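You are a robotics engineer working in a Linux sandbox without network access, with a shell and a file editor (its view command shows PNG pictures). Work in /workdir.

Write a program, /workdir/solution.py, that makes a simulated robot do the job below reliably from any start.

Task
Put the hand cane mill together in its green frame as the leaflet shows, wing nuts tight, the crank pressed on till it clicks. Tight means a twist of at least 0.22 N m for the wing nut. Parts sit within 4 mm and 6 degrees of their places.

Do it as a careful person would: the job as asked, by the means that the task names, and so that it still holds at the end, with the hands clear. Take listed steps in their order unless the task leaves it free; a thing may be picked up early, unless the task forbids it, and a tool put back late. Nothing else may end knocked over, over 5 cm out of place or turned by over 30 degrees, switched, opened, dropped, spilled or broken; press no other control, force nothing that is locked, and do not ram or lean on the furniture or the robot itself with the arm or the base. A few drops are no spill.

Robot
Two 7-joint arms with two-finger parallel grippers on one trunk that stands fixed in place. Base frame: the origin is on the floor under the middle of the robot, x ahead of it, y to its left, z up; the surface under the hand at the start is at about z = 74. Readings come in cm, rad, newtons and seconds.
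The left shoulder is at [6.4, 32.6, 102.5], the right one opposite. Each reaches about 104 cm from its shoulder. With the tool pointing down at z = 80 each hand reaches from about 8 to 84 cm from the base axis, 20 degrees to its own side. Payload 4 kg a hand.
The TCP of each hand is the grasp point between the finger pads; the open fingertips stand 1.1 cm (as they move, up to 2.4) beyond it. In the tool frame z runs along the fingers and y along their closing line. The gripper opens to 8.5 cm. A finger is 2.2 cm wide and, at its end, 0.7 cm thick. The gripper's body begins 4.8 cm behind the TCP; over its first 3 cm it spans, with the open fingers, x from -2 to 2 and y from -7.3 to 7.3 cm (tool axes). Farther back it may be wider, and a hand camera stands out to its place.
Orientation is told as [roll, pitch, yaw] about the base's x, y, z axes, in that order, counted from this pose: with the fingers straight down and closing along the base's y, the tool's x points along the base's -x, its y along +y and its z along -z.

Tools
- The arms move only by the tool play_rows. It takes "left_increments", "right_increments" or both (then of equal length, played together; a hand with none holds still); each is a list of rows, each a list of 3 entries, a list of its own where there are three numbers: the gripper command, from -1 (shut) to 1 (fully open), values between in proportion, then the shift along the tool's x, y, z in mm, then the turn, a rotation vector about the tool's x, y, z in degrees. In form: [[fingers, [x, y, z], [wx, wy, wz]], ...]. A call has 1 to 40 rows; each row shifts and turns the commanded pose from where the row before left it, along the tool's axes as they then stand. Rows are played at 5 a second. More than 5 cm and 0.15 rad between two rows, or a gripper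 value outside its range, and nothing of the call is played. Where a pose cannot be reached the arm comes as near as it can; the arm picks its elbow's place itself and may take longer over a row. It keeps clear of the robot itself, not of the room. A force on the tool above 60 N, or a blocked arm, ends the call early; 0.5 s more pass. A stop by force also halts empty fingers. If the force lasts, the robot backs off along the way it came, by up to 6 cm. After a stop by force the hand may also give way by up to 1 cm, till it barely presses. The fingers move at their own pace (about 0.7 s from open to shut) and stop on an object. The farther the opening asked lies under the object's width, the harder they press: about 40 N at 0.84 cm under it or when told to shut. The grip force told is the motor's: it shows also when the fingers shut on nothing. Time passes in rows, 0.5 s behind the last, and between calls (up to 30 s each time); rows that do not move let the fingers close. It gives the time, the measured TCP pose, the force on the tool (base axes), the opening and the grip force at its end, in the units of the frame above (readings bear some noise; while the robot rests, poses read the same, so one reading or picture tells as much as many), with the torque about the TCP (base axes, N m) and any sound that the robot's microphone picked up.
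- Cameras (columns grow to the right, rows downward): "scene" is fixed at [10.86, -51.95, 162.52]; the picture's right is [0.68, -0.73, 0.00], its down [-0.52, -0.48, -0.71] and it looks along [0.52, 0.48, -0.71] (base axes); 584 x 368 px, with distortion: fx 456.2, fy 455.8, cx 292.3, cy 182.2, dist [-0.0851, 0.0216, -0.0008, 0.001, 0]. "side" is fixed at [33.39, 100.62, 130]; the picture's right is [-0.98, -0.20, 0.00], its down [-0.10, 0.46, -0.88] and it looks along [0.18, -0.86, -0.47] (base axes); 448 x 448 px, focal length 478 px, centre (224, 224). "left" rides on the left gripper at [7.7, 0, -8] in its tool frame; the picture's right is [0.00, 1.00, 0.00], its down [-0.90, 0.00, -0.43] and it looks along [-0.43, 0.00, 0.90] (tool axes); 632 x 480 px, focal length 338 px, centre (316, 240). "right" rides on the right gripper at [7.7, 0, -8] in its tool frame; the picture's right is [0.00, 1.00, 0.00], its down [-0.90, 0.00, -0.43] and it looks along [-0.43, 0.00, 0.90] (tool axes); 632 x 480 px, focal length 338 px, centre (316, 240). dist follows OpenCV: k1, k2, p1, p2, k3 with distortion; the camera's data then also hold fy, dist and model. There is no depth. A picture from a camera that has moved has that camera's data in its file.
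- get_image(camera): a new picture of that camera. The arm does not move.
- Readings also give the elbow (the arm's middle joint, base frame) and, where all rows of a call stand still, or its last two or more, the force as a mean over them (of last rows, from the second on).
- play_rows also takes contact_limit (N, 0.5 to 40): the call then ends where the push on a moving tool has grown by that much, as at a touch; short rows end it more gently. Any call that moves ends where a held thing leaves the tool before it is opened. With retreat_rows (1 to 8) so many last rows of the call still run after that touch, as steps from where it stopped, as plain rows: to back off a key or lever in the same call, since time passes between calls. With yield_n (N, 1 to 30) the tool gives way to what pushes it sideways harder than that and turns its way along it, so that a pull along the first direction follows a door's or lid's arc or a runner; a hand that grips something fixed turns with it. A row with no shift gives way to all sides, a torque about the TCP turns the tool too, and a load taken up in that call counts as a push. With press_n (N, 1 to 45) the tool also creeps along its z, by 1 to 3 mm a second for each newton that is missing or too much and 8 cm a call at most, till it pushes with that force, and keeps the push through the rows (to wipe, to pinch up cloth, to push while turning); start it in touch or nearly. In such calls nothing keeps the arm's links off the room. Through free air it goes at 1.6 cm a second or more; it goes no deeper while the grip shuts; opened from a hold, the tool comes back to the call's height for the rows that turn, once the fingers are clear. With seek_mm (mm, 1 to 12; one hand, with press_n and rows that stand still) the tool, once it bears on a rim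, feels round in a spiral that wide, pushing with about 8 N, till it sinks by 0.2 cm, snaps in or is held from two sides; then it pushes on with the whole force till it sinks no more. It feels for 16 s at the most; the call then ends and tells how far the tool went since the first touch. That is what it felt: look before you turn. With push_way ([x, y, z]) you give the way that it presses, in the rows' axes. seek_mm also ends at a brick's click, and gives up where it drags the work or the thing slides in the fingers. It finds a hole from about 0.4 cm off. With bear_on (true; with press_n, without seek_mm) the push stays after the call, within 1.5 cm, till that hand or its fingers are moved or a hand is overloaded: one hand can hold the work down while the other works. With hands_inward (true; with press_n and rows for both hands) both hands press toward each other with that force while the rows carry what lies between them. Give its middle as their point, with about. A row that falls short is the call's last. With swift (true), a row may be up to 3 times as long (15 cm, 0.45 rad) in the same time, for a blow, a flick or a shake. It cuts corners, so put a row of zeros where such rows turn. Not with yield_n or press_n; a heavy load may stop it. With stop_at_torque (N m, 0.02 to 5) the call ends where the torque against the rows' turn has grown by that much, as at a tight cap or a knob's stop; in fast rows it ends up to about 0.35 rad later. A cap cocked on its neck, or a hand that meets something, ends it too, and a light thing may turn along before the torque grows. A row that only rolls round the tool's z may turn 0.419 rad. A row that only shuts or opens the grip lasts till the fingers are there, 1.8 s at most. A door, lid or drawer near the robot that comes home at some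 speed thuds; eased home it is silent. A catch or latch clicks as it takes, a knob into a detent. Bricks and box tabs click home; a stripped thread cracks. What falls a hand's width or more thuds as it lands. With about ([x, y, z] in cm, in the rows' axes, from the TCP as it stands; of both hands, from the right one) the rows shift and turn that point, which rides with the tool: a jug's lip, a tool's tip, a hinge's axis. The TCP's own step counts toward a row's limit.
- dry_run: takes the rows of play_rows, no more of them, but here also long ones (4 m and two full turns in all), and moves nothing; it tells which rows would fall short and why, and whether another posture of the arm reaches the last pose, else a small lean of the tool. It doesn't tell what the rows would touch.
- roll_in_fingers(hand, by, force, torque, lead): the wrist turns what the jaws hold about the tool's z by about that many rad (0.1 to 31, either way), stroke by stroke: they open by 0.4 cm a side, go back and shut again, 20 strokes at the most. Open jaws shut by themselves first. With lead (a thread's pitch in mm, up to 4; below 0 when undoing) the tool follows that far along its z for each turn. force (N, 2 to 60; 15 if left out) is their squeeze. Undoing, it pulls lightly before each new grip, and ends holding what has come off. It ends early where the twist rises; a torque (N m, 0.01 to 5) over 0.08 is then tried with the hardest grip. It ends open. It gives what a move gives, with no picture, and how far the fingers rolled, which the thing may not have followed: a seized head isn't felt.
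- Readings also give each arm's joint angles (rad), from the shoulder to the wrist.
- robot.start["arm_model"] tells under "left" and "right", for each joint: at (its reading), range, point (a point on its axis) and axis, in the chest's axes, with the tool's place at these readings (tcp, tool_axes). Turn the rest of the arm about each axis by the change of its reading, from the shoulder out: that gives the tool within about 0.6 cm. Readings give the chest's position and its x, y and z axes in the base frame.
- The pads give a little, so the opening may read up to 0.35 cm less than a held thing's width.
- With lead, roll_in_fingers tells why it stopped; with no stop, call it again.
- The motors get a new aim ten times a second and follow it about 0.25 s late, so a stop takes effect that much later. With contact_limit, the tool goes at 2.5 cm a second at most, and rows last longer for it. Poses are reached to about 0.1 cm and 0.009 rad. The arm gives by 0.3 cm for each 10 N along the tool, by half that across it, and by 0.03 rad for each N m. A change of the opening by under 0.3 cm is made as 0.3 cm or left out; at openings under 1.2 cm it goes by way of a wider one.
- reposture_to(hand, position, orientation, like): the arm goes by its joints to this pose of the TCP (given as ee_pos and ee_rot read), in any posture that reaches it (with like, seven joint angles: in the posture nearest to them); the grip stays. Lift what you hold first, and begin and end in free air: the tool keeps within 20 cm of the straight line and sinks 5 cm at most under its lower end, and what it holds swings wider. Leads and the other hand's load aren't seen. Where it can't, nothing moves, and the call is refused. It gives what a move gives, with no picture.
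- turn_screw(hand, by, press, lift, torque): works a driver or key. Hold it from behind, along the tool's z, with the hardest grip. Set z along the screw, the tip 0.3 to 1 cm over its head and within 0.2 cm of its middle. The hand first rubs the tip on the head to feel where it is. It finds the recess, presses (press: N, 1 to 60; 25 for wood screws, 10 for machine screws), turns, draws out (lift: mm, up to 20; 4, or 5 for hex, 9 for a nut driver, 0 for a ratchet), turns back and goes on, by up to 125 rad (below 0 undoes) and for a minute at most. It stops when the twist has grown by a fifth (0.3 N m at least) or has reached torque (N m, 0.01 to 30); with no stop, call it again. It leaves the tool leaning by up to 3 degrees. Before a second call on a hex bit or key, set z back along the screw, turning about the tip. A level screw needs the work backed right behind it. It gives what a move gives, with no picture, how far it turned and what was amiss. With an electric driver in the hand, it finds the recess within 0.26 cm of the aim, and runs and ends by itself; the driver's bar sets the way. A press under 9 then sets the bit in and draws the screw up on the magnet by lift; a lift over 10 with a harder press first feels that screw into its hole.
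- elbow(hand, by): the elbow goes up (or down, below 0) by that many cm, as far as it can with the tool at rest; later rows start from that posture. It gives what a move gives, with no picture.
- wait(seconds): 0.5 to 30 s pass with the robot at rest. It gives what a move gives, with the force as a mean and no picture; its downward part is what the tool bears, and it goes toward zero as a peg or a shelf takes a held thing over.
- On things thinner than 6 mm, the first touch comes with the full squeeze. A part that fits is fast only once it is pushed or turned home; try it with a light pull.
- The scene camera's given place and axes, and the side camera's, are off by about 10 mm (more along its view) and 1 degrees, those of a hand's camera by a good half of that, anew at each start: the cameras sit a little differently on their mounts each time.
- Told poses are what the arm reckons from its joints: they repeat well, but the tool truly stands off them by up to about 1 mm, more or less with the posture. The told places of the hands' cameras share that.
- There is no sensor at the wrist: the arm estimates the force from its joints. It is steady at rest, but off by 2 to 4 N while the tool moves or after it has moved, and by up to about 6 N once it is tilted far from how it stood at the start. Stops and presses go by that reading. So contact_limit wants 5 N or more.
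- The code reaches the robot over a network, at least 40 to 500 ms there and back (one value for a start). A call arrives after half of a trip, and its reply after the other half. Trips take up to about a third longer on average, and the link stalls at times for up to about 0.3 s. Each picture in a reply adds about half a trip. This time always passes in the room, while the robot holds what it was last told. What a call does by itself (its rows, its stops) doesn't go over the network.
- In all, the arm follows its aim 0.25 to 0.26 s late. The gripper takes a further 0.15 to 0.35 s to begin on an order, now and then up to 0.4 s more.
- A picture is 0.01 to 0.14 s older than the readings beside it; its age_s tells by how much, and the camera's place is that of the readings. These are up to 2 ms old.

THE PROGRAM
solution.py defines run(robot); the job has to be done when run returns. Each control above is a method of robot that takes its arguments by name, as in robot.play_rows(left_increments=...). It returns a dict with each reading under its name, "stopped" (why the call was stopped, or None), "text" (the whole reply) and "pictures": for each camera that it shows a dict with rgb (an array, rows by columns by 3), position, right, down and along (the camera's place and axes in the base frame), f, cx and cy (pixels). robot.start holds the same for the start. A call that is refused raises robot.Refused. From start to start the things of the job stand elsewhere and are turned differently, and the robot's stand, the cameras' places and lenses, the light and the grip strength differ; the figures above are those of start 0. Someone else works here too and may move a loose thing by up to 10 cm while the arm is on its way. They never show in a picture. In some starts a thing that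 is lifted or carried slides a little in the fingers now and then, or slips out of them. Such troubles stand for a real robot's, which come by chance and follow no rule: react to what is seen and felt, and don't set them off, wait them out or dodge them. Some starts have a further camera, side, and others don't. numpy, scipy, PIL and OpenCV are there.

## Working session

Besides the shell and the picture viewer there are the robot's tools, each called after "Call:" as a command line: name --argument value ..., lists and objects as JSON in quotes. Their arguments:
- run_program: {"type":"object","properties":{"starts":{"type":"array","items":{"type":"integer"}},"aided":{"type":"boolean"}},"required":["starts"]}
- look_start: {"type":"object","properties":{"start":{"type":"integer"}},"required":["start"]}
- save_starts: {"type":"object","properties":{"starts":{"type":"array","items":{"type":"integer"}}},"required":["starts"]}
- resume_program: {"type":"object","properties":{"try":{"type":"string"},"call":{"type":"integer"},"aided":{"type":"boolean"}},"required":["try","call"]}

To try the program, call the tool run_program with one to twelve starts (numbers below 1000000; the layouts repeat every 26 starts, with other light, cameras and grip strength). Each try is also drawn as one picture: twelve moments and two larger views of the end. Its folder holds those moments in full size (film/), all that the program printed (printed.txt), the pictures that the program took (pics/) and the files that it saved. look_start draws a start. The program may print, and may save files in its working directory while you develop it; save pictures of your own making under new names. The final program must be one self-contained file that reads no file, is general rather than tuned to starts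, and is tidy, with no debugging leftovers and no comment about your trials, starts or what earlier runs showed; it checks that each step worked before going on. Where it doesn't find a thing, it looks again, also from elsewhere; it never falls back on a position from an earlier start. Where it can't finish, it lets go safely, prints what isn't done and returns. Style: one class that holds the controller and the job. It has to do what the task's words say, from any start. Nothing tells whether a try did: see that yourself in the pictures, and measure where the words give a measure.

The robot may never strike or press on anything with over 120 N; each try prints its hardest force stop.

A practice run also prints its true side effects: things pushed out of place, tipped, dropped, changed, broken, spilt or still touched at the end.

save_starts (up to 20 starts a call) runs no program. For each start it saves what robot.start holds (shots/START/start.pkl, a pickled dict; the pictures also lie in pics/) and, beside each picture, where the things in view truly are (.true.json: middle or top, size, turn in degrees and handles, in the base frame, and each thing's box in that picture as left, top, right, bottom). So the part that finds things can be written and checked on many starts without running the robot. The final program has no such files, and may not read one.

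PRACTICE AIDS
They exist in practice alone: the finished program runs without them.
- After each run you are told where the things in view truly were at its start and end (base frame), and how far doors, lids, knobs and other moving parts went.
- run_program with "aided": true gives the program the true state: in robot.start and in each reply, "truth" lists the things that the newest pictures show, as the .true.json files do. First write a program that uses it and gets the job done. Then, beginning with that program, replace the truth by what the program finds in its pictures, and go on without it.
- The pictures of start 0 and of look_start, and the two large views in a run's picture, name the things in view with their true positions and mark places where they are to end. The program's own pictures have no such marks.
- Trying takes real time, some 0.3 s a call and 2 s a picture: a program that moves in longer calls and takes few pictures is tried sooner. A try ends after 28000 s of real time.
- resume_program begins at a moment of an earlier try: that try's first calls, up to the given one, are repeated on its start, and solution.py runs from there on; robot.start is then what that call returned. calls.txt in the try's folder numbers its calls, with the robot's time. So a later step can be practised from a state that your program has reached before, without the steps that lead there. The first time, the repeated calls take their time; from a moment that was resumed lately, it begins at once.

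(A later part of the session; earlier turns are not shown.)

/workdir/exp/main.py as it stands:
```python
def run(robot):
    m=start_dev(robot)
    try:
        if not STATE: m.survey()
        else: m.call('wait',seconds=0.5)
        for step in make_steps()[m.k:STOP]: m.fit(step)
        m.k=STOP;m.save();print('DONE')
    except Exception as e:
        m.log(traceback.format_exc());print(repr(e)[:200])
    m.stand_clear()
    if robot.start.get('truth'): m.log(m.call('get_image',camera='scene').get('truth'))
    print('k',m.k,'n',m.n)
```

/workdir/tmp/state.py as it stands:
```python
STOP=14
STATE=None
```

```bash
cd /workdir && wc -l src/*.py && cat build.sh dev.sh && ls runs | tail -20
```

```text
   88 src/a_head.py
  102 src/b_model.py
  126 src/c_shapes.py
  114 src/d_see.py
  100 src/e_find.py
  123 src/f_arm.py
  129 src/g_kinds.py
  159 src/h_move.py
  181 src/i_sight.py
  153 src/j_plan.py
  206 src/k_skills.py
  112 src/l_job.py
    4 src/z_run.py
 1597 total
#!/bin/bash
# build.sh            -> final solution; build.sh exp/x.py -> sources + experiment (own run())
cd /workdir
if [ -z "$1" ]; then cat src/[a-z]_*.py > solution.py; else cat src/[a-y]_*.py "$@" > solution.py; fi
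python -m py_compile solution.py && wc -l solution.py
#!/bin/bash
# dev.sh STOP [state.pkl] [main file]
cd /workdir
python - "$@" <<'P'
import sys,zlib,base64
st=repr(base64.b64encode(zlib.compress(open(sys.argv[2],'rb').read())).decode()) if len(sys.argv)>2 and sys.argv[2]!='-' else 'None'
open('tmp/state.py','w').write('STOP=%s\nSTATE=%s\n'%(sys.argv[1],st))
P
./build.sh exp/dev.py tmp/state.py ${3:-exp/main.py}
022_start0
023_start0
024_start0
025_start0
026_start17
026_start23
026_start3
026_start5
026_start7
026_start8
027_start16
028_start0
029_start0
030_start0
031_start11
031_start16
031_start2
031_start23
031_start5
031_start8
```

```bash
cd /workdir && cat src/a_head.py src/b_model.py src/c_shapes.py
```

```text
"""Puts the hand cane mill together, in the order of its leaflet.

Every part has a model made of convex solids. The hand cameras are calibrated on the frame, parts are
found by fitting the edges of their models to the pictures, and the same models keep the hands clear.
Lengths are in cm, poses are 4 x 4 matrices.
"""
import contextlib
import functools
import itertools
from types import SimpleNamespace as Record

import cv2
import numpy as np
from scipy.spatial import ConvexHull
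from scipy.spatial.transform import Rotation

X, Y, Z = np.eye(3)


# ---------------------------------------------------------------- poses

def pose(at=(0, 0, 0), rot=None):
    out = np.eye(4)
    out[:3, 3] = at
    if rot is not None:
        out[:3, :3] = rot
    return out


def shift(x=0.0, y=0.0, z=0.0):
    return pose((x, y, z))


def turn(axis, degrees):
    return pose(rot=Rotation.from_rotvec(np.radians(degrees) * np.asarray(axis, float)).as_matrix())


def twist(v):
    """The pose for a shift and a rotation vector."""
    return pose(v[:3], Rotation.from_rotvec(v[3:6]).as_matrix())


def untwist(T):
    return np.r_[T[:3, 3], Rotation.from_matrix(T[:3, :3]).as_rotvec()]


def inv(T):
    return pose(-T[:3, :3].T @ T[:3, 3], T[:3, :3].T)


def place(T, points):
    return np.asarray(points) @ T[:3, :3].T + T[:3, 3]


def moved(T, by):
    """T shifted along the base's axes."""
    return pose(by) @ T


def apart(A, B):
    """Distance and angle (degrees) between two poses."""
    v = untwist(inv(A) @ B)
    return np.linalg.norm(v[:3]), np.degrees(np.linalg.norm(v[3:]))


def unlike(A, B):
    """One measure for how far two poses differ; 20 degrees count as a centimetre."""
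    return np.dot(apart(A, B), (1, 0.05))


def between(A, B, share):
    v = untwist(inv(A) @ B)
    return A @ twist(v * share)


def azimuth(v):
    return np.degrees(np.arctan2(v[1], v[0]))


def level_change(A, B, point):
    """The shift of a point and the turn about the vertical that lead from the pose A to B."""
    R = B[:3, :3] @ A[:3, :3].T
    return pose(place(B, point)) @ turn(Z, azimuth((R[0, 0] + R[1, 1], R[1, 0] - R[0, 1]))) @ pose(-place(A, point))


def unit(v):
    return v / np.maximum(np.linalg.norm(v, axis=-1, keepdims=True), 1e-9)



# ---------------------------------------------------------------- solids and their edges

def box(xs, ys, zs):
    return np.array(list(itertools.product(xs, ys, zs)), float)


def prism(axis, ends, outline):
    """A convex outline, given in the other two axes, drawn out along an axis (0, 1 or 2)."""
    return np.vstack([np.insert(np.array(outline, float), axis, end, axis=1) for end in ends])


def circle(axis, level, at, radius, sides=24):
    angles = (np.arange(sides) + 0.5) * 2 * np.pi / sides
    return prism(axis, [level], np.array(at) + radius * np.c_[np.cos(angles), np.sin(angles)])


def rod(axis, at, *stations, sides=24):
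    """A round solid from its (level, radius) stations."""
    return np.vstack([circle(axis, level, at, radius, sides) for level, radius in stations])


def both(axis, *solids):
    """The solids and their mirror images."""
    return [solid * np.where(np.arange(3) == axis, sign, 1) for solid in solids for sign in (1, -1)]


def make_model(solids, outlines=(), step=0.25):
    """A union of convex solids, with points along its edges and along outlines drawn on it."""
    planes, edges = [], []
    for solid in solids:
        hull = ConvexHull(solid)
        faces = hull.equations
        planes.append(faces[np.unique(faces.round(4) + 0.0, axis=0, return_index=True)[1]])
        for face, k in np.argwhere(hull.neighbors > np.arange(len(faces))[:, None]):
            normals = faces[[face, hull.neighbors[face, k]], :3]
            if normals[0] @ normals[1] < 0.9999:
                edges.append(np.r_[solid[np.delete(hull.simplices[face], k)], normals])
    for outline in outlines:
        edges += [np.r_[[a, b], np.zeros((2, 3))] for a, b in zip(outline, np.roll(outline, 1, axis=0))]
    corners, edges = np.vstack(solids), np.array(edges)
    model = Record(solids=solids, corners=corners, low=corners.min(0), high=corners.max(0),
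                   planes=np.vstack(planes).astype(np.float32), starts=np.cumsum([0] + [len(p) for p in planes[:-1]]))
    model.middle = (model.low + model.high) / 2
    model.radius = np.linalg.norm(corners - model.middle, axis=1).max()

    spans = edges[:, 1] - edges[:, 0]
    counts = np.ceil(np.linalg.norm(spans, axis=1) / step).astype(int)
    edge = np.repeat(np.arange(len(edges)), counts)
    steps, sides = (spans / counts[:, None])[edge], edges[edge, 2:]
    points = edges[edge, 0] + steps * np.concatenate([np.arange(n) + 0.5 for n in counts])[:, None]
    across = np.cross(unit(steps), sides[:, 0])
    filled = np.mean([distance(model, points + 0.02 * (np.cos(a) * sides[:, 0] + np.sin(a) * across)) < 1e-4
                      for a in (np.arange(24) + 0.5) * np.pi / 12], axis=0)
    smooth = (sides[:, 0] * sides[:, 1]).sum(1) > 0.85
    keep = ~sides.any((1, 2)) | np.where(smooth, filled < 0.6, (filled < 0.41) | (np.abs(filled - 0.77) < 0.12))
    model.points, model.steps, model.sides, model.smooth = points[keep], steps[keep], sides[keep], smooth[keep]
    probes = np.r_[corners, points[filled < 0.7]]
    model.probes = probes[np.unique(np.round(probes / 0.3), axis=0, return_index=True)[1]]
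    return model


def distance(model, points):
    """How far the points lie outside the model, at least; below zero inside."""
    heights = model.planes[:, :3] @ points.astype(np.float32).T + model.planes[:, 3:]
    ends = np.r_[model.starts[1:], len(heights)]
    return np.min([heights[a:b].max(0) for a, b in zip(model.starts, ends)], axis=0)


def gap(a, A, b, B, enough=2.0):
    """The room between two models at the poses A and B, up to what is enough."""
    between_them = inv(B) @ A
    if np.linalg.norm(place(between_them, a.middle) - b.middle) > a.radius + b.radius + enough:
        return enough
    for one, other, T in ((a, b, between_them), (b, a, inv(between_them))):
        points = place(T, one.probes)
        points = points[((points > other.low - enough) & (points < other.high + enough)).all(1)]
        if len(points):
            enough = min(enough, float(distance(other, points).min()))
    return enough


def hides(model, points, eye, grow=-0.02):
    """Which points the model hides from the eye."""
    hidden = np.zeros(len(points), bool)
    near = np.linalg.norm(np.cross(unit(points - eye), model.middle - eye), axis=1) < model.radius + max(grow, 0)
    if near.any():
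        at_point = points[near].astype(np.float32) @ model.planes[:, :3].T + (model.planes[:, 3] - np.float32(grow))
        drop = at_point - (model.planes[:, :3] @ eye + model.planes[:, 3] - grow).astype(np.float32)
        crossing = at_point / np.where(np.abs(drop) < 1e-6, np.float32(1e-6), drop)
        enter = np.maximum.reduceat(np.where(drop > -1e-6, crossing, 0), model.starts, axis=1)
        leave = np.minimum.reduceat(np.where(drop > -1e-6, 1, crossing), model.starts, axis=1)
        hidden[near] = (np.maximum(enter, 0) < np.minimum(leave, 1)).any(1)
    return hidden


def visible(model, eye):
    """The edge points in sight of the eye, which is given in the model's axes."""
    facing = np.einsum("nij,nj->ni", model.sides, eye - model.points)
    seen = np.flatnonzero(np.where(model.smooth, facing[:, 0] * facing[:, 1] < 0, facing.max(1) >= 0))
    return seen[~hides(model, model.points[seen], eye)]


# ---------------------------------------------------------------- the shapes of the hand and of the mill

FULL_OPEN = 8.52
STUDS = ((1.9, 5.6), (-1.9, -5.6))


def fingertip(width):
    """How far the fingertips stand beyond the TCP at an opening."""
    return np.sqrt(5.75 ** 2 - (width / 2 - 0.57) ** 2) - 3.3


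@functools.lru_cache(maxsize=64)
def hand_model(width):
    """The hand at an opening, in the tool's axes: as a whole, and its fingers alone."""
    def link(half, *joints):
        return np.vstack([rod(0, at, (-half, 0.6), (half, 0.6), sides=8) for at in joints])

    y, tip = width / 2, fingertip(width)
    swing = np.arctan2(tip + 3.3, y - 0.57) - 0.99
    knuckle, heel = (3.06 + 3.17 * np.cos(swing), -8.35 + 3.17 * np.sin(swing)), (y + 2.55, tip - 5.1)
    fingers = both(1, box((-1.1, 1.1), (y, y + 0.72), (tip - 3.75, tip)),
                   np.r_[box((-0.8, 0.8), (y + 0.7, y + 1.3), (tip - 0.6,)), link(1.3, (y + 0.8, tip - 4.45), heel)],
                   link(1.95, (y + 0.8, tip - 4.45), (1.32, -7.75)), link(1.2, heel, knuckle, (3.06, -8.35)))
    body = [np.r_[box((-2, 2), (-2, 2), (-4.8,)), box((-2, 2), (-3.8, 3.8), (-7.8,))],
            np.r_[box((-2, 2), (-3.8, 3.8), (-7.8,)), rod(2, (0, 0), (-10, 3.9), (-14, 3.9), sides=12)],
            box((6.3, 9.7), (-1.4, 1.4), (-11.5, -7.8)), prism(1, (-1, 1), [(3, -11.5), (3, -13), (8, -12), (7, -10)]),
            box((3, 8), (-4.6, 4.6), (-16.5, -13.8)), box((-5.6, -3), (-1.7, 1.7), (-11.8, -7.9)),
            rod(2, (0, 0), (-14, 4.6), (-22, 4.6), (-27, 6.5), (-36, 6.5), sides=8)]
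    return Record(whole=make_model(fingers + body, step=0.5), fingers=make_model(fingers, step=0.5))


def pads_model():
    """The finger pads of the open hand, as its camera sees them."""
    y, tip = FULL_OPEN / 2, fingertip(FULL_OPEN)
    outline = [(side * x, tip - z) for side in (1, -1) for x, z in ((1.08, 3.68), (1.08, 0.5), (0.93, 0.17), (0.6, 0))]
    pad = [(x, face, z) for x, z in outline for face in (y + 0.07 + 0.065 * x, y + 0.65)]
    return make_model(both(1, np.array(pad)), step=0.15)


def frame_model():
    cheek = (5.0, 6.2)
    post = np.r_[box((1.1, 2.7), cheek, (6.7, 16.1)), box((1.3, 2.7), (5.2, 6.0), (16.4,))]
    return make_model(
        [box((-9.2, 6.8), (-7.97, 7.97), (0, 0.9)), box((-8.2, -7.8), (-4.3, 4.3), (0.9, 1.43)),
         box((5.4, 5.8), (-4.3, 4.3), (0.9, 1.43)), box((-3.29, 3.29), (6.2, 11.39), (4.4, 5.02))]
        + both(1, box((-8.2, 5.8), (4.3, 4.7), (0.9, 1.43)), box((-1.2, 1.2), (7.97, 10.2), (0, 0.45)),
               prism(1, cheek, [(-5, 0.9), (5, 0.9), (2.7, 6.7), (-2.7, 6.7)]),
               prism(1, cheek, [(-2.7, 7.1), (-2.7, 9.9), (-6.8, 9.9), (-6.8, 9.3)]),
               rod(2, (-4.2, 5.6), (9.9, 0.35), (11.28, 0.35), (11.5, 0.19), sides=16),
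               box((-0.62, 0.62), (4.55, 6.65), (6.7, 7.8)),
               *both(0, post, box((0.62, 1.5), (4.55, 6.65), (6.7, 8.41))))
        + both(0, rod(2, (1.9, 10.2), (5.02, 0.35), (6.69, 0.35), (6.91, 0.19), sides=16))
        + [rod(2, stud, (16.4, 0.29), (18.55, 0.29), sides=16) for stud in STUDS])


def pan_model():
    def corner(a, b):
        return [(a, 0), (a, b - 0.6), (a - 0.18, b - 0.18), (a - 0.6, b), (0, b)]

    outer, inner = corner(6.48, 4.18), corner(6.34, 4.04)
    walls = [prism(2, (0, 3.12), outer[i:i + 2] + inner[i:i + 2]) for i in range(4)]
    return make_model(both(0, *both(1, *walls, prism(2, (0, 0.14), inner + [(0, 0)]))))


def strainer_model():
    return make_model([box((-5.88, 5.88), (-3.59, 3.59), (0, 0.12))]
                      + both(0, box((5.88, 6.03), (-3.59, 3.59), (0, 1.1)), box((5.88, 6.03), (-1.4, 1.4), (1.1, 2.7)))
                      + both(1, box((-6.03, 6.03), (3.59, 3.77), (0, 1.1)), box((-6.03, 6.03), (3.77, 4.43), (0.95, 1.1))))


def roller_model(long):
    collar = [rod(1, (0, 0), (-7.9, 0.87), (-7.3, 0.87))] if long else []
    return make_model([rod(1, (0, 0), (-4.41, 2.03), (-4.15, 2.17), (4.15, 2.17), (4.41, 2.03)),
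                       rod(1, (0, 0), (7.21, 2.52), (8.21, 2.52)),
                       rod(1, (0, 0), (-9.5 if long else -6.79, 0.59), (8.42, 0.59), sides=16)] + collar)


def block_model(height, grooves):
    arc = np.linspace(0, np.pi, 7)
    xs, zs = 0.62 * np.cos(arc), 0.62 * np.sin(arc)
    tops = height - zs * (grooves - 1)
    slices = [prism(1, (-1.05, 1.05), [(xs[k], z[k]) for k in (i, i + 1) for z in (zs, tops)]) for i in range(6)]
    return make_model(slices + both(0, box((0.62, 1.06), (-1.05, 1.05), (0, height)),
                                    *both(1, box((1.06, 1.5), (0.655, 1.05), (0, height)))), step=0.15)


def guard_model():
    return make_model([box((-3.09, 3.09), (-0.27, 0.03), (0, 11.04)), box((-2.81, 2.81), (-2.1, -0.27), (10.76, 11.04)),
                       box((-3.09, 3.09), (0.03, 2.17), (0, 0.43)), box((-0.21, 0.21), (0.03, 1.97), (7.2, 11.0))]
                      + both(0, box((2.81, 3.09), (-2.1, -0.27), (0, 11.04))),
                      both(0, circle(2, 0.43, (1.9, 1.19), 0.43, 16)))


def bridge_model():
    return make_model([box((-2.69, 2.69), (-6.6, 6.6), (0, 0.79)), box((-0.52, 0.52), (-2.12, 2.12), (0.79, 2.47))],
                      [circle(2, 0.79, stud, 0.39, 16) for stud in STUDS])


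def chute_model():
    return make_model([box((0.3, 2.85), (-6.59, 6.59), (0, 0.16)), box((-2.81, 0.3), (-2.96, 2.96), (0, 0.16))]
                      + both(1, box((-2.81, 2.85), (2.75, 2.96), (0.16, 2.0))),
                      both(1, circle(2, 0.16, (1.58, 5.6), 0.45, 16)))


def nut_model():
    wing = prism(1, (-0.15, 0.15), [(0.7, 0.24), (1.3, 0.6), (1.7, 1.5), (1.5, 2.1), (0.9, 2.0), (0.5, 1.1)])
    return make_model([rod(2, (0, 0), (0, 0.85), (1.1, 0.64))] + both(0, wing),
                      [circle(2, 0, (0, 0), 0.42, 16), circle(2, 1.1, (0, 0), 0.34, 16)], step=0.12)


def crank_model():
    return make_model([rod(1, (0, 0), (-2.4, 1.2), (0, 1.2)), box((0, 8.5), (-2.34, -1.75), (-0.66, 0.66)),
                       rod(1, (8.5, 0), (-8.6, 0.89), (-8.2, 1.17), (-2.0, 1.17), (-1.6, 0.89))],
                      [circle(1, 0, (0, 0), 0.76)])


def rest_model():
    """The wooden rest of the rollers; their axes lie at x = +-4.1, z = 3.53."""
    stops = [box((x - 0.21, x + 0.21), (5.1, 6.1), (2.9, 3.7)) for x in (3.05, 5.15)]
    return make_model([box((-6.8, 6.8), (-7, 7), (0, 0.5))] + both(1, box((-6, 6), (5.1, 6.1), (0.5, 2.9)), *both(0, *stops)))


def leaflet_model():
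    return make_model([prism(1, (-21.07, 21.07), [(0, 0.4), (0, 0), (15.2, 26.6), (19, 0)])], step=0.7)
```

```bash
cd /workdir && cat src/d_see.py src/e_find.py src/f_arm.py
```

```text
# ---------------------------------------------------------------- pictures

MODEL_ERROR, EDGE_RUN = 0.03, 2.5   # how far a model's edge may be off, and how much of it counts as one measurement


def make_view(rgb, focal, centre, **more):
    """A hand camera's picture with the strength and the direction of its edges."""
    level = cv2.GaussianBlur(np.log(rgb.astype(np.float32) + 40), (0, 0), 0.7)
    dx, dy = (cv2.Scharr(level, -1, *order, scale=1 / 32) for order in ((1, 0), (0, 1)))
    field = np.dstack([(dx * dx - dy * dy).mean(2), (2 * dx * dy).mean(2)])
    strength = np.linalg.norm(field, axis=2) ** 0.5
    return Record(rgb=rgb, focal=focal, centre=np.array(centre) - 0.5, size=np.array(rgb.shape[1::-1]),
                  edges=field / (strength[..., None] + 1e-6),
                  floor=max(2.0 * float(np.percentile(strength, 35)), 0.005), **more)


def pixels_of(view, points):
    """Where points in the camera's axes show."""
    return points[..., :2] / np.maximum(points[..., 2:], 0.5) * view.focal + view.centre


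def in_picture(view, points, border=3):
    pixels = pixels_of(view, points)
    return ((pixels > border) & (pixels < view.size - 1 - border)).all(-1) & (points[..., 2] > 1)


def edge_peaks(view, pixels, normals, reach, count=4):
    """Offsets and weights of the strongest edges that cross each normal within reach."""
    if not len(pixels):
        return np.zeros((2, 0, count))
    offsets = np.arange(-reach - 1, reach + 1.01, 0.5)
    grid = (pixels[:, None] + offsets[:, None] * normals[:, None]).astype(np.float32)
    along = np.c_[-normals[:, 1], normals[:, 0]].astype(np.float32)[:, None]
    field = sum(cv2.remap(view.edges, grid + k * along, None, cv2.INTER_CUBIC) for k in (-1, 0, 1)) / 3
    double = np.c_[normals[:, 0] ** 2 - normals[:, 1] ** 2, 2 * normals[:, 0] * normals[:, 1]]
    profile = np.einsum("nsk,nk->ns", field, double)
    before, here, after = profile[:, :-2], profile[:, 1:-1], profile[:, 2:]
    aligned = here > 0.75 * np.linalg.norm(field, axis=2)[:, 1:-1]
    height = np.where((here > before) & (here >= after) & (here > view.floor) & aligned, here, 0)
    exact = offsets[1:-1] + 0.25 * (after - before) / np.maximum(2 * here - before - after, 1e-6)
    nearby = cv2.dilate(height, np.ones((1, 11)))
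    weight = height / (height + 2.5 * view.floor) * (height / (nearby + 1e-6))
    best = np.argsort(-weight, axis=1)[:, :count]
    return np.take_along_axis(exact, best, 1).clip(-99, 99), np.take_along_axis(weight, best, 1)


def sight_of(view, model, T, blockers, reach):
    """The edges of a model at the pose T in the camera, paired with edges of the picture near them."""
    seen = visible(model, inv(T)[:3, 3])
    points = place(T, model.points[seen])
    keep = in_picture(view, points)
    for other, S, grow in blockers:
        back = inv(S)
        keep[keep] = ~hides(other, place(back, points[keep]), back[:3, 3], grow)
    seen, points = seen[keep], points[keep]
    start = pixels_of(view, points)
    steps = pixels_of(view, points + model.steps[seen] @ T[:3, :3].T) - start
    normals = unit(np.c_[-steps[:, 1], steps[:, 0]])
    offsets, weights = edge_peaks(view, start, normals, reach)
    return Record(view=view, seen=seen, points=model.points[seen], start=start, normals=normals, offsets=offsets,
                  weights=weights, length=np.linalg.norm(steps, axis=1))


def misses(sight, points, spread):
    """Each point's distance from its edge, and how much it counts."""
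    gaps = ((pixels_of(sight.view, points) - sight.start) * sight.normals).sum(1)[:, None] - sight.offsets
    likely = sight.weights * np.exp(-0.5 * (gaps / spread) ** 2)
    total = likely.sum(1)
    return (likely * gaps).sum(1) / (total + 1e-9), total / (total + 0.25)


def gain(match, other):
    """How much better one fit is borne out than another, judged by the edges that both have in sight."""
    common = np.minimum(match.lengths[1], other.lengths[1])
    shares = [fit.lengths[0] / np.maximum(fit.lengths[1], 1e-6) for fit in (match, other)]
    return common @ (shares[0] - shares[1]) / (common.sum() + 60)


def fit_edges(scene, sigmas, reaches=(10, 5, 3), start=None):
    """Finds the unknowns that lay the models' edges onto those of the pictures.

    scene(x) lists (view, model, its pose in the camera, blockers); sigmas tell how far from zero each
    unknown may be. Returns the unknowns, and for each entry and edge point its matched and its visible length.
    """
    sigmas = np.asarray(sigmas, float)
    x = np.zeros(len(sigmas)) if start is None else np.array(start, float)
    for reach in reaches:
        entries = scene(x)
        sights = [sight_of(*entry, reach) for entry in entries]
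        poses = np.array([entry[2] for entry in entries])
        rates = np.array([[entry[2] for entry in scene(x + 1e-5 * e)] for e in np.eye(len(x))])
        rates, origin = (rates - poses)[:, :, :3] / 1e-5, x
        for spread in np.geomspace(0.6 * reach, 0.22 * reach, 6):
            normal, pull = np.diag(sigmas ** -2), x / sigmas ** 2
            for k, sight in enumerate(sights):
                extended = np.c_[sight.points, np.ones(len(sight.points))]
                points = extended @ (poses[k, :3] + np.tensordot(x - origin, rates[:, k], 1)).T
                miss, trust = misses(sight, points, spread)
                scale = sight.view.focal / points[:, 2]
                flat = sight.normals * scale[:, None]
                slopes = np.c_[flat, -(flat * points[:, :2]).sum(1) / points[:, 2]]
                jacobian = (slopes[:, :, None] * extended[:, None]).reshape(-1, 12) @ rates[:, k].reshape(-1, 12).T
                variance = 0.25 * max(spread, 0.7) ** 2 + (MODEL_ERROR * scale) ** 2
                weighted = jacobian.T * (trust * sight.length / (EDGE_RUN * scale * variance))
                normal, pull = normal + weighted @ jacobian, pull + weighted @ miss
            x = x - 1.3 * np.linalg.solve(normal, pull)
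    lengths = []
    for sight, (_, model, T, _) in zip(sights, scene(x)):
        trust = np.minimum(1.3 * misses(sight, place(T, sight.points), 0.9)[1], 1)
        lengths.append(np.zeros((2, len(model.points))))
        lengths[-1][:, sight.seen] = trust * sight.length, sight.length
    return x, np.hstack(lengths)


# ---------------------------------------------------------------- searching the table

BINS, SAMPLES = 8, 56


def silhouette(view, model, T):
    """Which pixels a model at the pose T in the camera covers."""
    mask = np.zeros(view.size[::-1], np.uint8)
    for solid in model.solids:
        points = place(T, solid)
        if points[:, 2].max() > 1:
            cv2.fillConvexPoly(mask, cv2.convexHull(pixels_of(view, points).round().astype(np.int32)), 1)
    return mask


def grown(image, radius):
    return cv2.dilate(image, cv2.getStructuringElement(cv2.MORPH_ELLIPSE, (2 * radius + 1, 2 * radius + 1)))


def responses(view, covered, radius):
    """For each direction and pixel, how surely an edge lies near; nothing where the picture is covered."""
    strength = np.linalg.norm(view.edges, axis=2)
    maps = np.zeros((BINS, view.size[1] + 2, view.size[0] + 2), np.float32)
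    for k, angle in enumerate(np.arange(BINS) * 2 * np.pi / BINS):
        along = view.edges @ np.float32([np.cos(angle), np.sin(angle)])
        sure = (along - view.floor).clip(0) / (np.abs(along) + 2 * view.floor) * (along > 0.8 * strength) * ~covered
        near = cv2.GaussianBlur(grown(sure, radius - 1), (0, 0), 0.5 * radius)
        maps[k, 1:-1, 1:-1] = (near - 0.6 * cv2.blur(near, (8 * radius, 8 * radius)) - 0.12) * ~covered
    return maps


def outline_table(model, rest):
    """Edge points and their directions as seen from each height and side, for a model lying at rest."""
    table = np.zeros((7, 24, 2, SAMPLES, 3), np.float32)
    for slope, side in np.ndindex(table.shape[:2]):
        way = place(turn(Z, 15 * side) @ turn(Y, 11 * slope + 4), Z)
        seen = visible(model, place(inv(rest), 35 * way + place(rest, model.middle)))
        steps = model.steps[seen] @ rest[:3, :3].T
        run = np.cumsum(np.linalg.norm(np.cross(steps, way), axis=1))
        picks = np.searchsorted(run, (np.arange(SAMPLES) + 0.5) / SAMPLES * run[-1])
        table[slope, side] = place(rest, model.points[seen[picks]]), steps[picks]
    return table


def match_outlines(view, maps, table, spots, yaws, height):
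    """How well the outlines match at each spot (they lie close together) and yaw (degrees)."""
    back = inv(view.camera).astype(np.float32)
    middle = spots.mean(0)
    way = unit(view.camera[:3, 3] - middle - height * Z)
    slope = int(np.clip(round((np.degrees(np.arccos(way[2])) - 4) / 11), 0, 6))
    sides = np.round((np.degrees(np.arctan2(way[1], way[0])) - yaws) / 15).astype(int) % 24
    turned = back[:3, :3] @ Rotation.from_euler("z", yaws[:, None], degrees=True).as_matrix().astype(np.float32)
    points, steps = np.moveaxis(table[slope, sides] @ turned.transpose(0, 2, 1)[:, None], 1, 0)
    here = points + place(back, middle)
    du, dv = np.moveaxis(pixels_of(view, here + steps) - pixels_of(view, here), -1, 0)
    bins = np.round(np.arctan2(-du, dv) * BINS / np.pi).astype(np.int32) % BINS
    x, y, z = (points[..., k] + place(back, spots.astype(np.float32))[:, k, None, None] for k in range(3))
    scale = np.float32(view.focal) / z.clip(0.5)
    u, v = ((w * scale + np.float32(centre + 1.5)).clip(0, size + 1).astype(np.int32)
            for w, centre, size in zip((x, y), view.centre, view.size))
    return maps.ravel().take((bins * maps.shape[1] + v) * maps.shape[2] + u).mean(2)


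def search(views, covers, kind, lie, low, high, level, count=5):
    """The likeliest poses of a kind of thing in one of its lies, between two corners of the table."""
    step = float(np.clip(kind.model.radius / 7, 0.4, 1.2))
    yaws = np.linspace(0, lie.period, int(np.radians(lie.period) * kind.model.radius / step) + 1, endpoint=False)
    if lie.table is None:
        lie.table = outline_table(kind.model, lie.pose)
    height = place(lie.pose, kind.model.middle)[2]
    middle = np.r_[(np.array(low) + high) / 2, level]
    maps, busy = [], []
    for view, covered in zip(views, covers):
        scale = view.focal / max(min(np.linalg.norm(view.camera[:3, 3] - middle), 38), 15)
        maps.append(responses(view, covered, max(round(0.55 * step * scale), 2)))
        busy.append(grown(np.uint8(maps[-1].max(0)[1:-1, 1:-1] > 0.2), round(0.5 * kind.model.radius * scale)) > 0)
    found = []
    for x, y in itertools.product(*(np.arange(a, b, 8 * step) for a, b in zip(low, high))):
        spots = box(x + step * np.arange(8), y + step * np.arange(8), (level,))
        votes, seeing = np.zeros(len(spots)), []
        for k, view in enumerate(views):
            points = place(inv(view.camera), spots + height * Z)
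            u, v = pixels_of(view, points).astype(int).clip(0, view.size - 1).T
            seen = in_picture(view, points) & ~covers[k][v, u]
            votes += seen * np.where(busy[k][v, u], 1, -2)
            seeing += [k] * int(seen.any())
        spots = spots[votes > 0]
        if len(spots):
            scores = sum(match_outlines(views[k], maps[k], lie.table, spots, yaws, height) for k in seeing)
            for _ in range(2):
                i, j = np.unravel_index(scores.argmax(), scores.shape)
                found.append((scores[i, j] / len(seeing) ** 0.6, pose(spots[i]) @ turn(Z, yaws[j]) @ lie.pose))
                scores[:, np.abs((yaws - yaws[j] + lie.period / 2) % lie.period - lie.period / 2) < 25] = -9
    best = []
    for _, T in sorted(found, key=lambda entry: -entry[0]):
        if len(best) < count and all(d > 2.5 * step or a > 20 for d, a in (apart(T, other) for other in best)):
            best.append(T)
    return best


# ---------------------------------------------------------------- the arms

DOWN = turn(Y, 180)
MOUNT = pose((7.707, 0, -7.94)) @ turn(Y, -25.52) @ turn(Z, 90)
SWIVELS = np.radians(np.arange(-30, 76, 15))


def make_arm(name, joints, chest):
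    """An arm's measures, taken from its model with all joints turned back to zero."""
    T, points, axes = chest, [], []
    for at, point, axis in zip(joints["at"], joints["point"], unit(np.array(joints["axis"]))):
        points.append(place(T, point))
        axes.append(T[:3, :3] @ axis)
        T = T @ pose(point) @ turn(axis, -np.degrees(at)) @ inv(pose(point))
    tool = T @ pose(joints["tcp"], Rotation.from_matrix(np.transpose(joints["tool_axes"])).as_matrix())
    upper, fore, hand = np.diff([points[1][2], points[3][2], points[5][2], tool[2, 3]])
    return Record(name=name, side=np.sign(axes[0][2]), shoulder=np.r_[points[0][:2], points[1][2]], upper=upper,
                  fore=fore, hand=hand, upright=tool[:3, :3], limits=np.array(joints["range"]).T,
                  mount=MOUNT, opening=FULL_OPEN, held=None, grip=None, parked=False, way_out=[])


def bend(axes, way):
    """Turns axes about their z and then their y till z points along the way: both angles and the new axes."""
    x, y, z = np.moveaxis(np.einsum("...ji,...j->...i", axes, way), -1, 0)
    spin, lean = np.arctan2(y, x), np.arccos(z.clip(-1, 1))
    across = np.einsum("...ij,...j->...i", axes, np.stack([-np.sin(spin), np.cos(spin), 0 * x], -1))
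    return spin, lean, np.stack([np.cross(across, way), across, way], -1)


def postures(arm, poses):
    """For each pose the joint angles at several places of the elbow and wrist, and how awkward each is."""
    poses = np.asarray(poses)[:, None]
    reach = poses[..., :3, 3] - arm.hand * poses[..., :3, 2] - arm.shoulder
    span, way = np.linalg.norm(reach, axis=-1, keepdims=True), unit(reach)
    along = ((arm.upper ** 2 - arm.fore ** 2 + span ** 2) / (2 * span)).clip(-arm.upper, arm.upper)
    up = unit(Z - way * way[..., 2:])
    outward = np.cos(SWIVELS)[:, None] * up + arm.side * np.sin(SWIVELS)[:, None] * np.cross(way, up)
    elbow = along * way + np.sqrt(arm.upper ** 2 - along ** 2) * outward
    q1, q2, axes = bend(np.eye(3), unit(elbow))
    q3, q4, axes = bend(axes, unit(reach - elbow))
    backward = np.abs(q1) + np.abs(q3) > np.pi
    q1, q2, q3 = q1 + np.pi * backward, np.where(backward, -q2, q2), q3 + np.pi * backward
    q5, q6, axes = bend(axes, poses[..., :3, 2] + 0 * elbow)
    rolled = np.swapaxes(axes, -1, -2) @ poses[..., :3, :3] @ arm.upright.T
    q7 = np.arctan2(rolled[..., 1, 0], rolled[..., 0, 0])
    angles = np.concatenate([np.stack([q1, q2, -q3, q4, -q5, q6, -q7], -1),
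                             np.stack([q1, q2, -q3, q4, np.pi - q5, -q6, np.pi - q7], -1)], 1)
    angles = (angles * np.resize((arm.side, 1), 7) + np.pi) % (2 * np.pi) - np.pi
    margin = np.minimum(angles - arm.limits[0], arm.limits[1] - angles).min(-1)
    stretch = span[..., 0] - arm.upper - arm.fore
    cramped = (16 - reach[..., 0]).clip(0)
    cost = (4 * (0.3 - margin).clip(0) + 3 * (0.45 - np.abs(angles[..., 5])).clip(0) + 0.05 * (stretch + 6).clip(0) ** 2
            + 0.5 * np.abs(np.tile(SWIVELS, 2) - 0.45) + 0.3 * np.abs(angles[..., 4]) + 0.1 * cramped
            + 1.5 * (angles[..., 5] < 0) + 0.5 * (np.abs(angles[..., 6]) - 2).clip(0))
    return angles, np.where((margin < 0.05) | (stretch > -0.3), np.inf, cost)


def posture_for(arm, T):
    """The most comfortable joint angles at a pose."""
    angles, cost = postures(arm, [T])
    return angles[0, cost.argmin()]


def reaches(arm, poses):
    return np.isfinite(postures(arm, poses)[1].min(1))


def leaning(lean, toward, roll):
    """A tool that leans from the vertical toward an azimuth; at roll 0 its camera is on that side."""
    return turn(Z, toward) @ turn(Y, 180 - lean) @ turn(Z, 180 + roll)


def looking(tool, target, distance):
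    """The tool, shifted so that its camera looks at the target from a distance."""
    camera = tool @ MOUNT
    return moved(tool, target - camera[:3, 3] - distance * camera[:3, 2])


def drawn_in(arm, T):
    """T, leant away from the shoulder and then brought toward it, as far as it takes to be within easy reach."""
    outward = unit((T[:3, 3] - arm.shoulder) * (1, 1, 0))
    for lean, back in [(lean, 0) for lean in range(0, 30, 3)] + [(30, back) for back in range(40)]:
        near = pose(T[:3, 3] - back * outward, (turn(np.cross(outward, Z), lean * (T[2, 2] < -0.6)) @ T)[:3, :3])
        if np.linalg.norm(place(near, -arm.hand * Z) - arm.shoulder) < arm.upper + arm.fore - 1.5:
            break
    return near


def backed(arm, T, back):
    """The tool drawn back along its fingers, as straight as the arm's reach allows."""
    return drawn_in(arm, T @ shift(z=-back))


def sweep(A, B, winding=0, pace=None):
    """Poses from A to B, with so many further whole turns about the tool's z.

    They lie a pace apart; with no pace they are set for a brisk move that starts and ends softly.
    """
    axis = np.cross(A[:3, 2], B[:3, 2])
    swing = np.degrees(np.arctan2(np.linalg.norm(axis), A[:3, 2] @ B[:3, 2]))
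    left = inv(turn(unit(axis), swing) @ A) @ B
    roll = np.degrees(np.arctan2(left[1, 0], left[0, 0])) + 360 * winding
    length = apart(A, B)[0]
    count = int(max(length / pace if pace else max(length / 3, length ** 0.5), np.hypot(swing, roll) / 5.4)) + 1
    shares = np.arange(1, count + 1) / count
    return [pose(A[:3, 3] + share * (B - A)[:3, 3], (turn(unit(axis), share * swing) @ A @ turn(Z, share * roll))[:3, :3])
            for share in (shares if pace else shares ** 2 * (3 - 2 * shares))]


def through(poses, pace=None):
    return [T for A, B in zip(poses, poses[1:]) for T in sweep(A, B, 0, pace)]


def rows_for(start, poses, opening):
    steps = [untwist(inv(A) @ B) for A, B in zip([start] + poses, poses)]
    return [[2 * opening / FULL_OPEN - 1, (10 * step[:3]).tolist(), np.degrees(step[3:]).tolist()] for step in steps]


def unwinds(arm, poses):
    """Whether the last joint would have to pass its end on the way through the poses."""
    return bool((np.abs(np.diff(postures(arm, poses)[0][:, len(SWIVELS) // 2, 6])) > np.pi).any())
```

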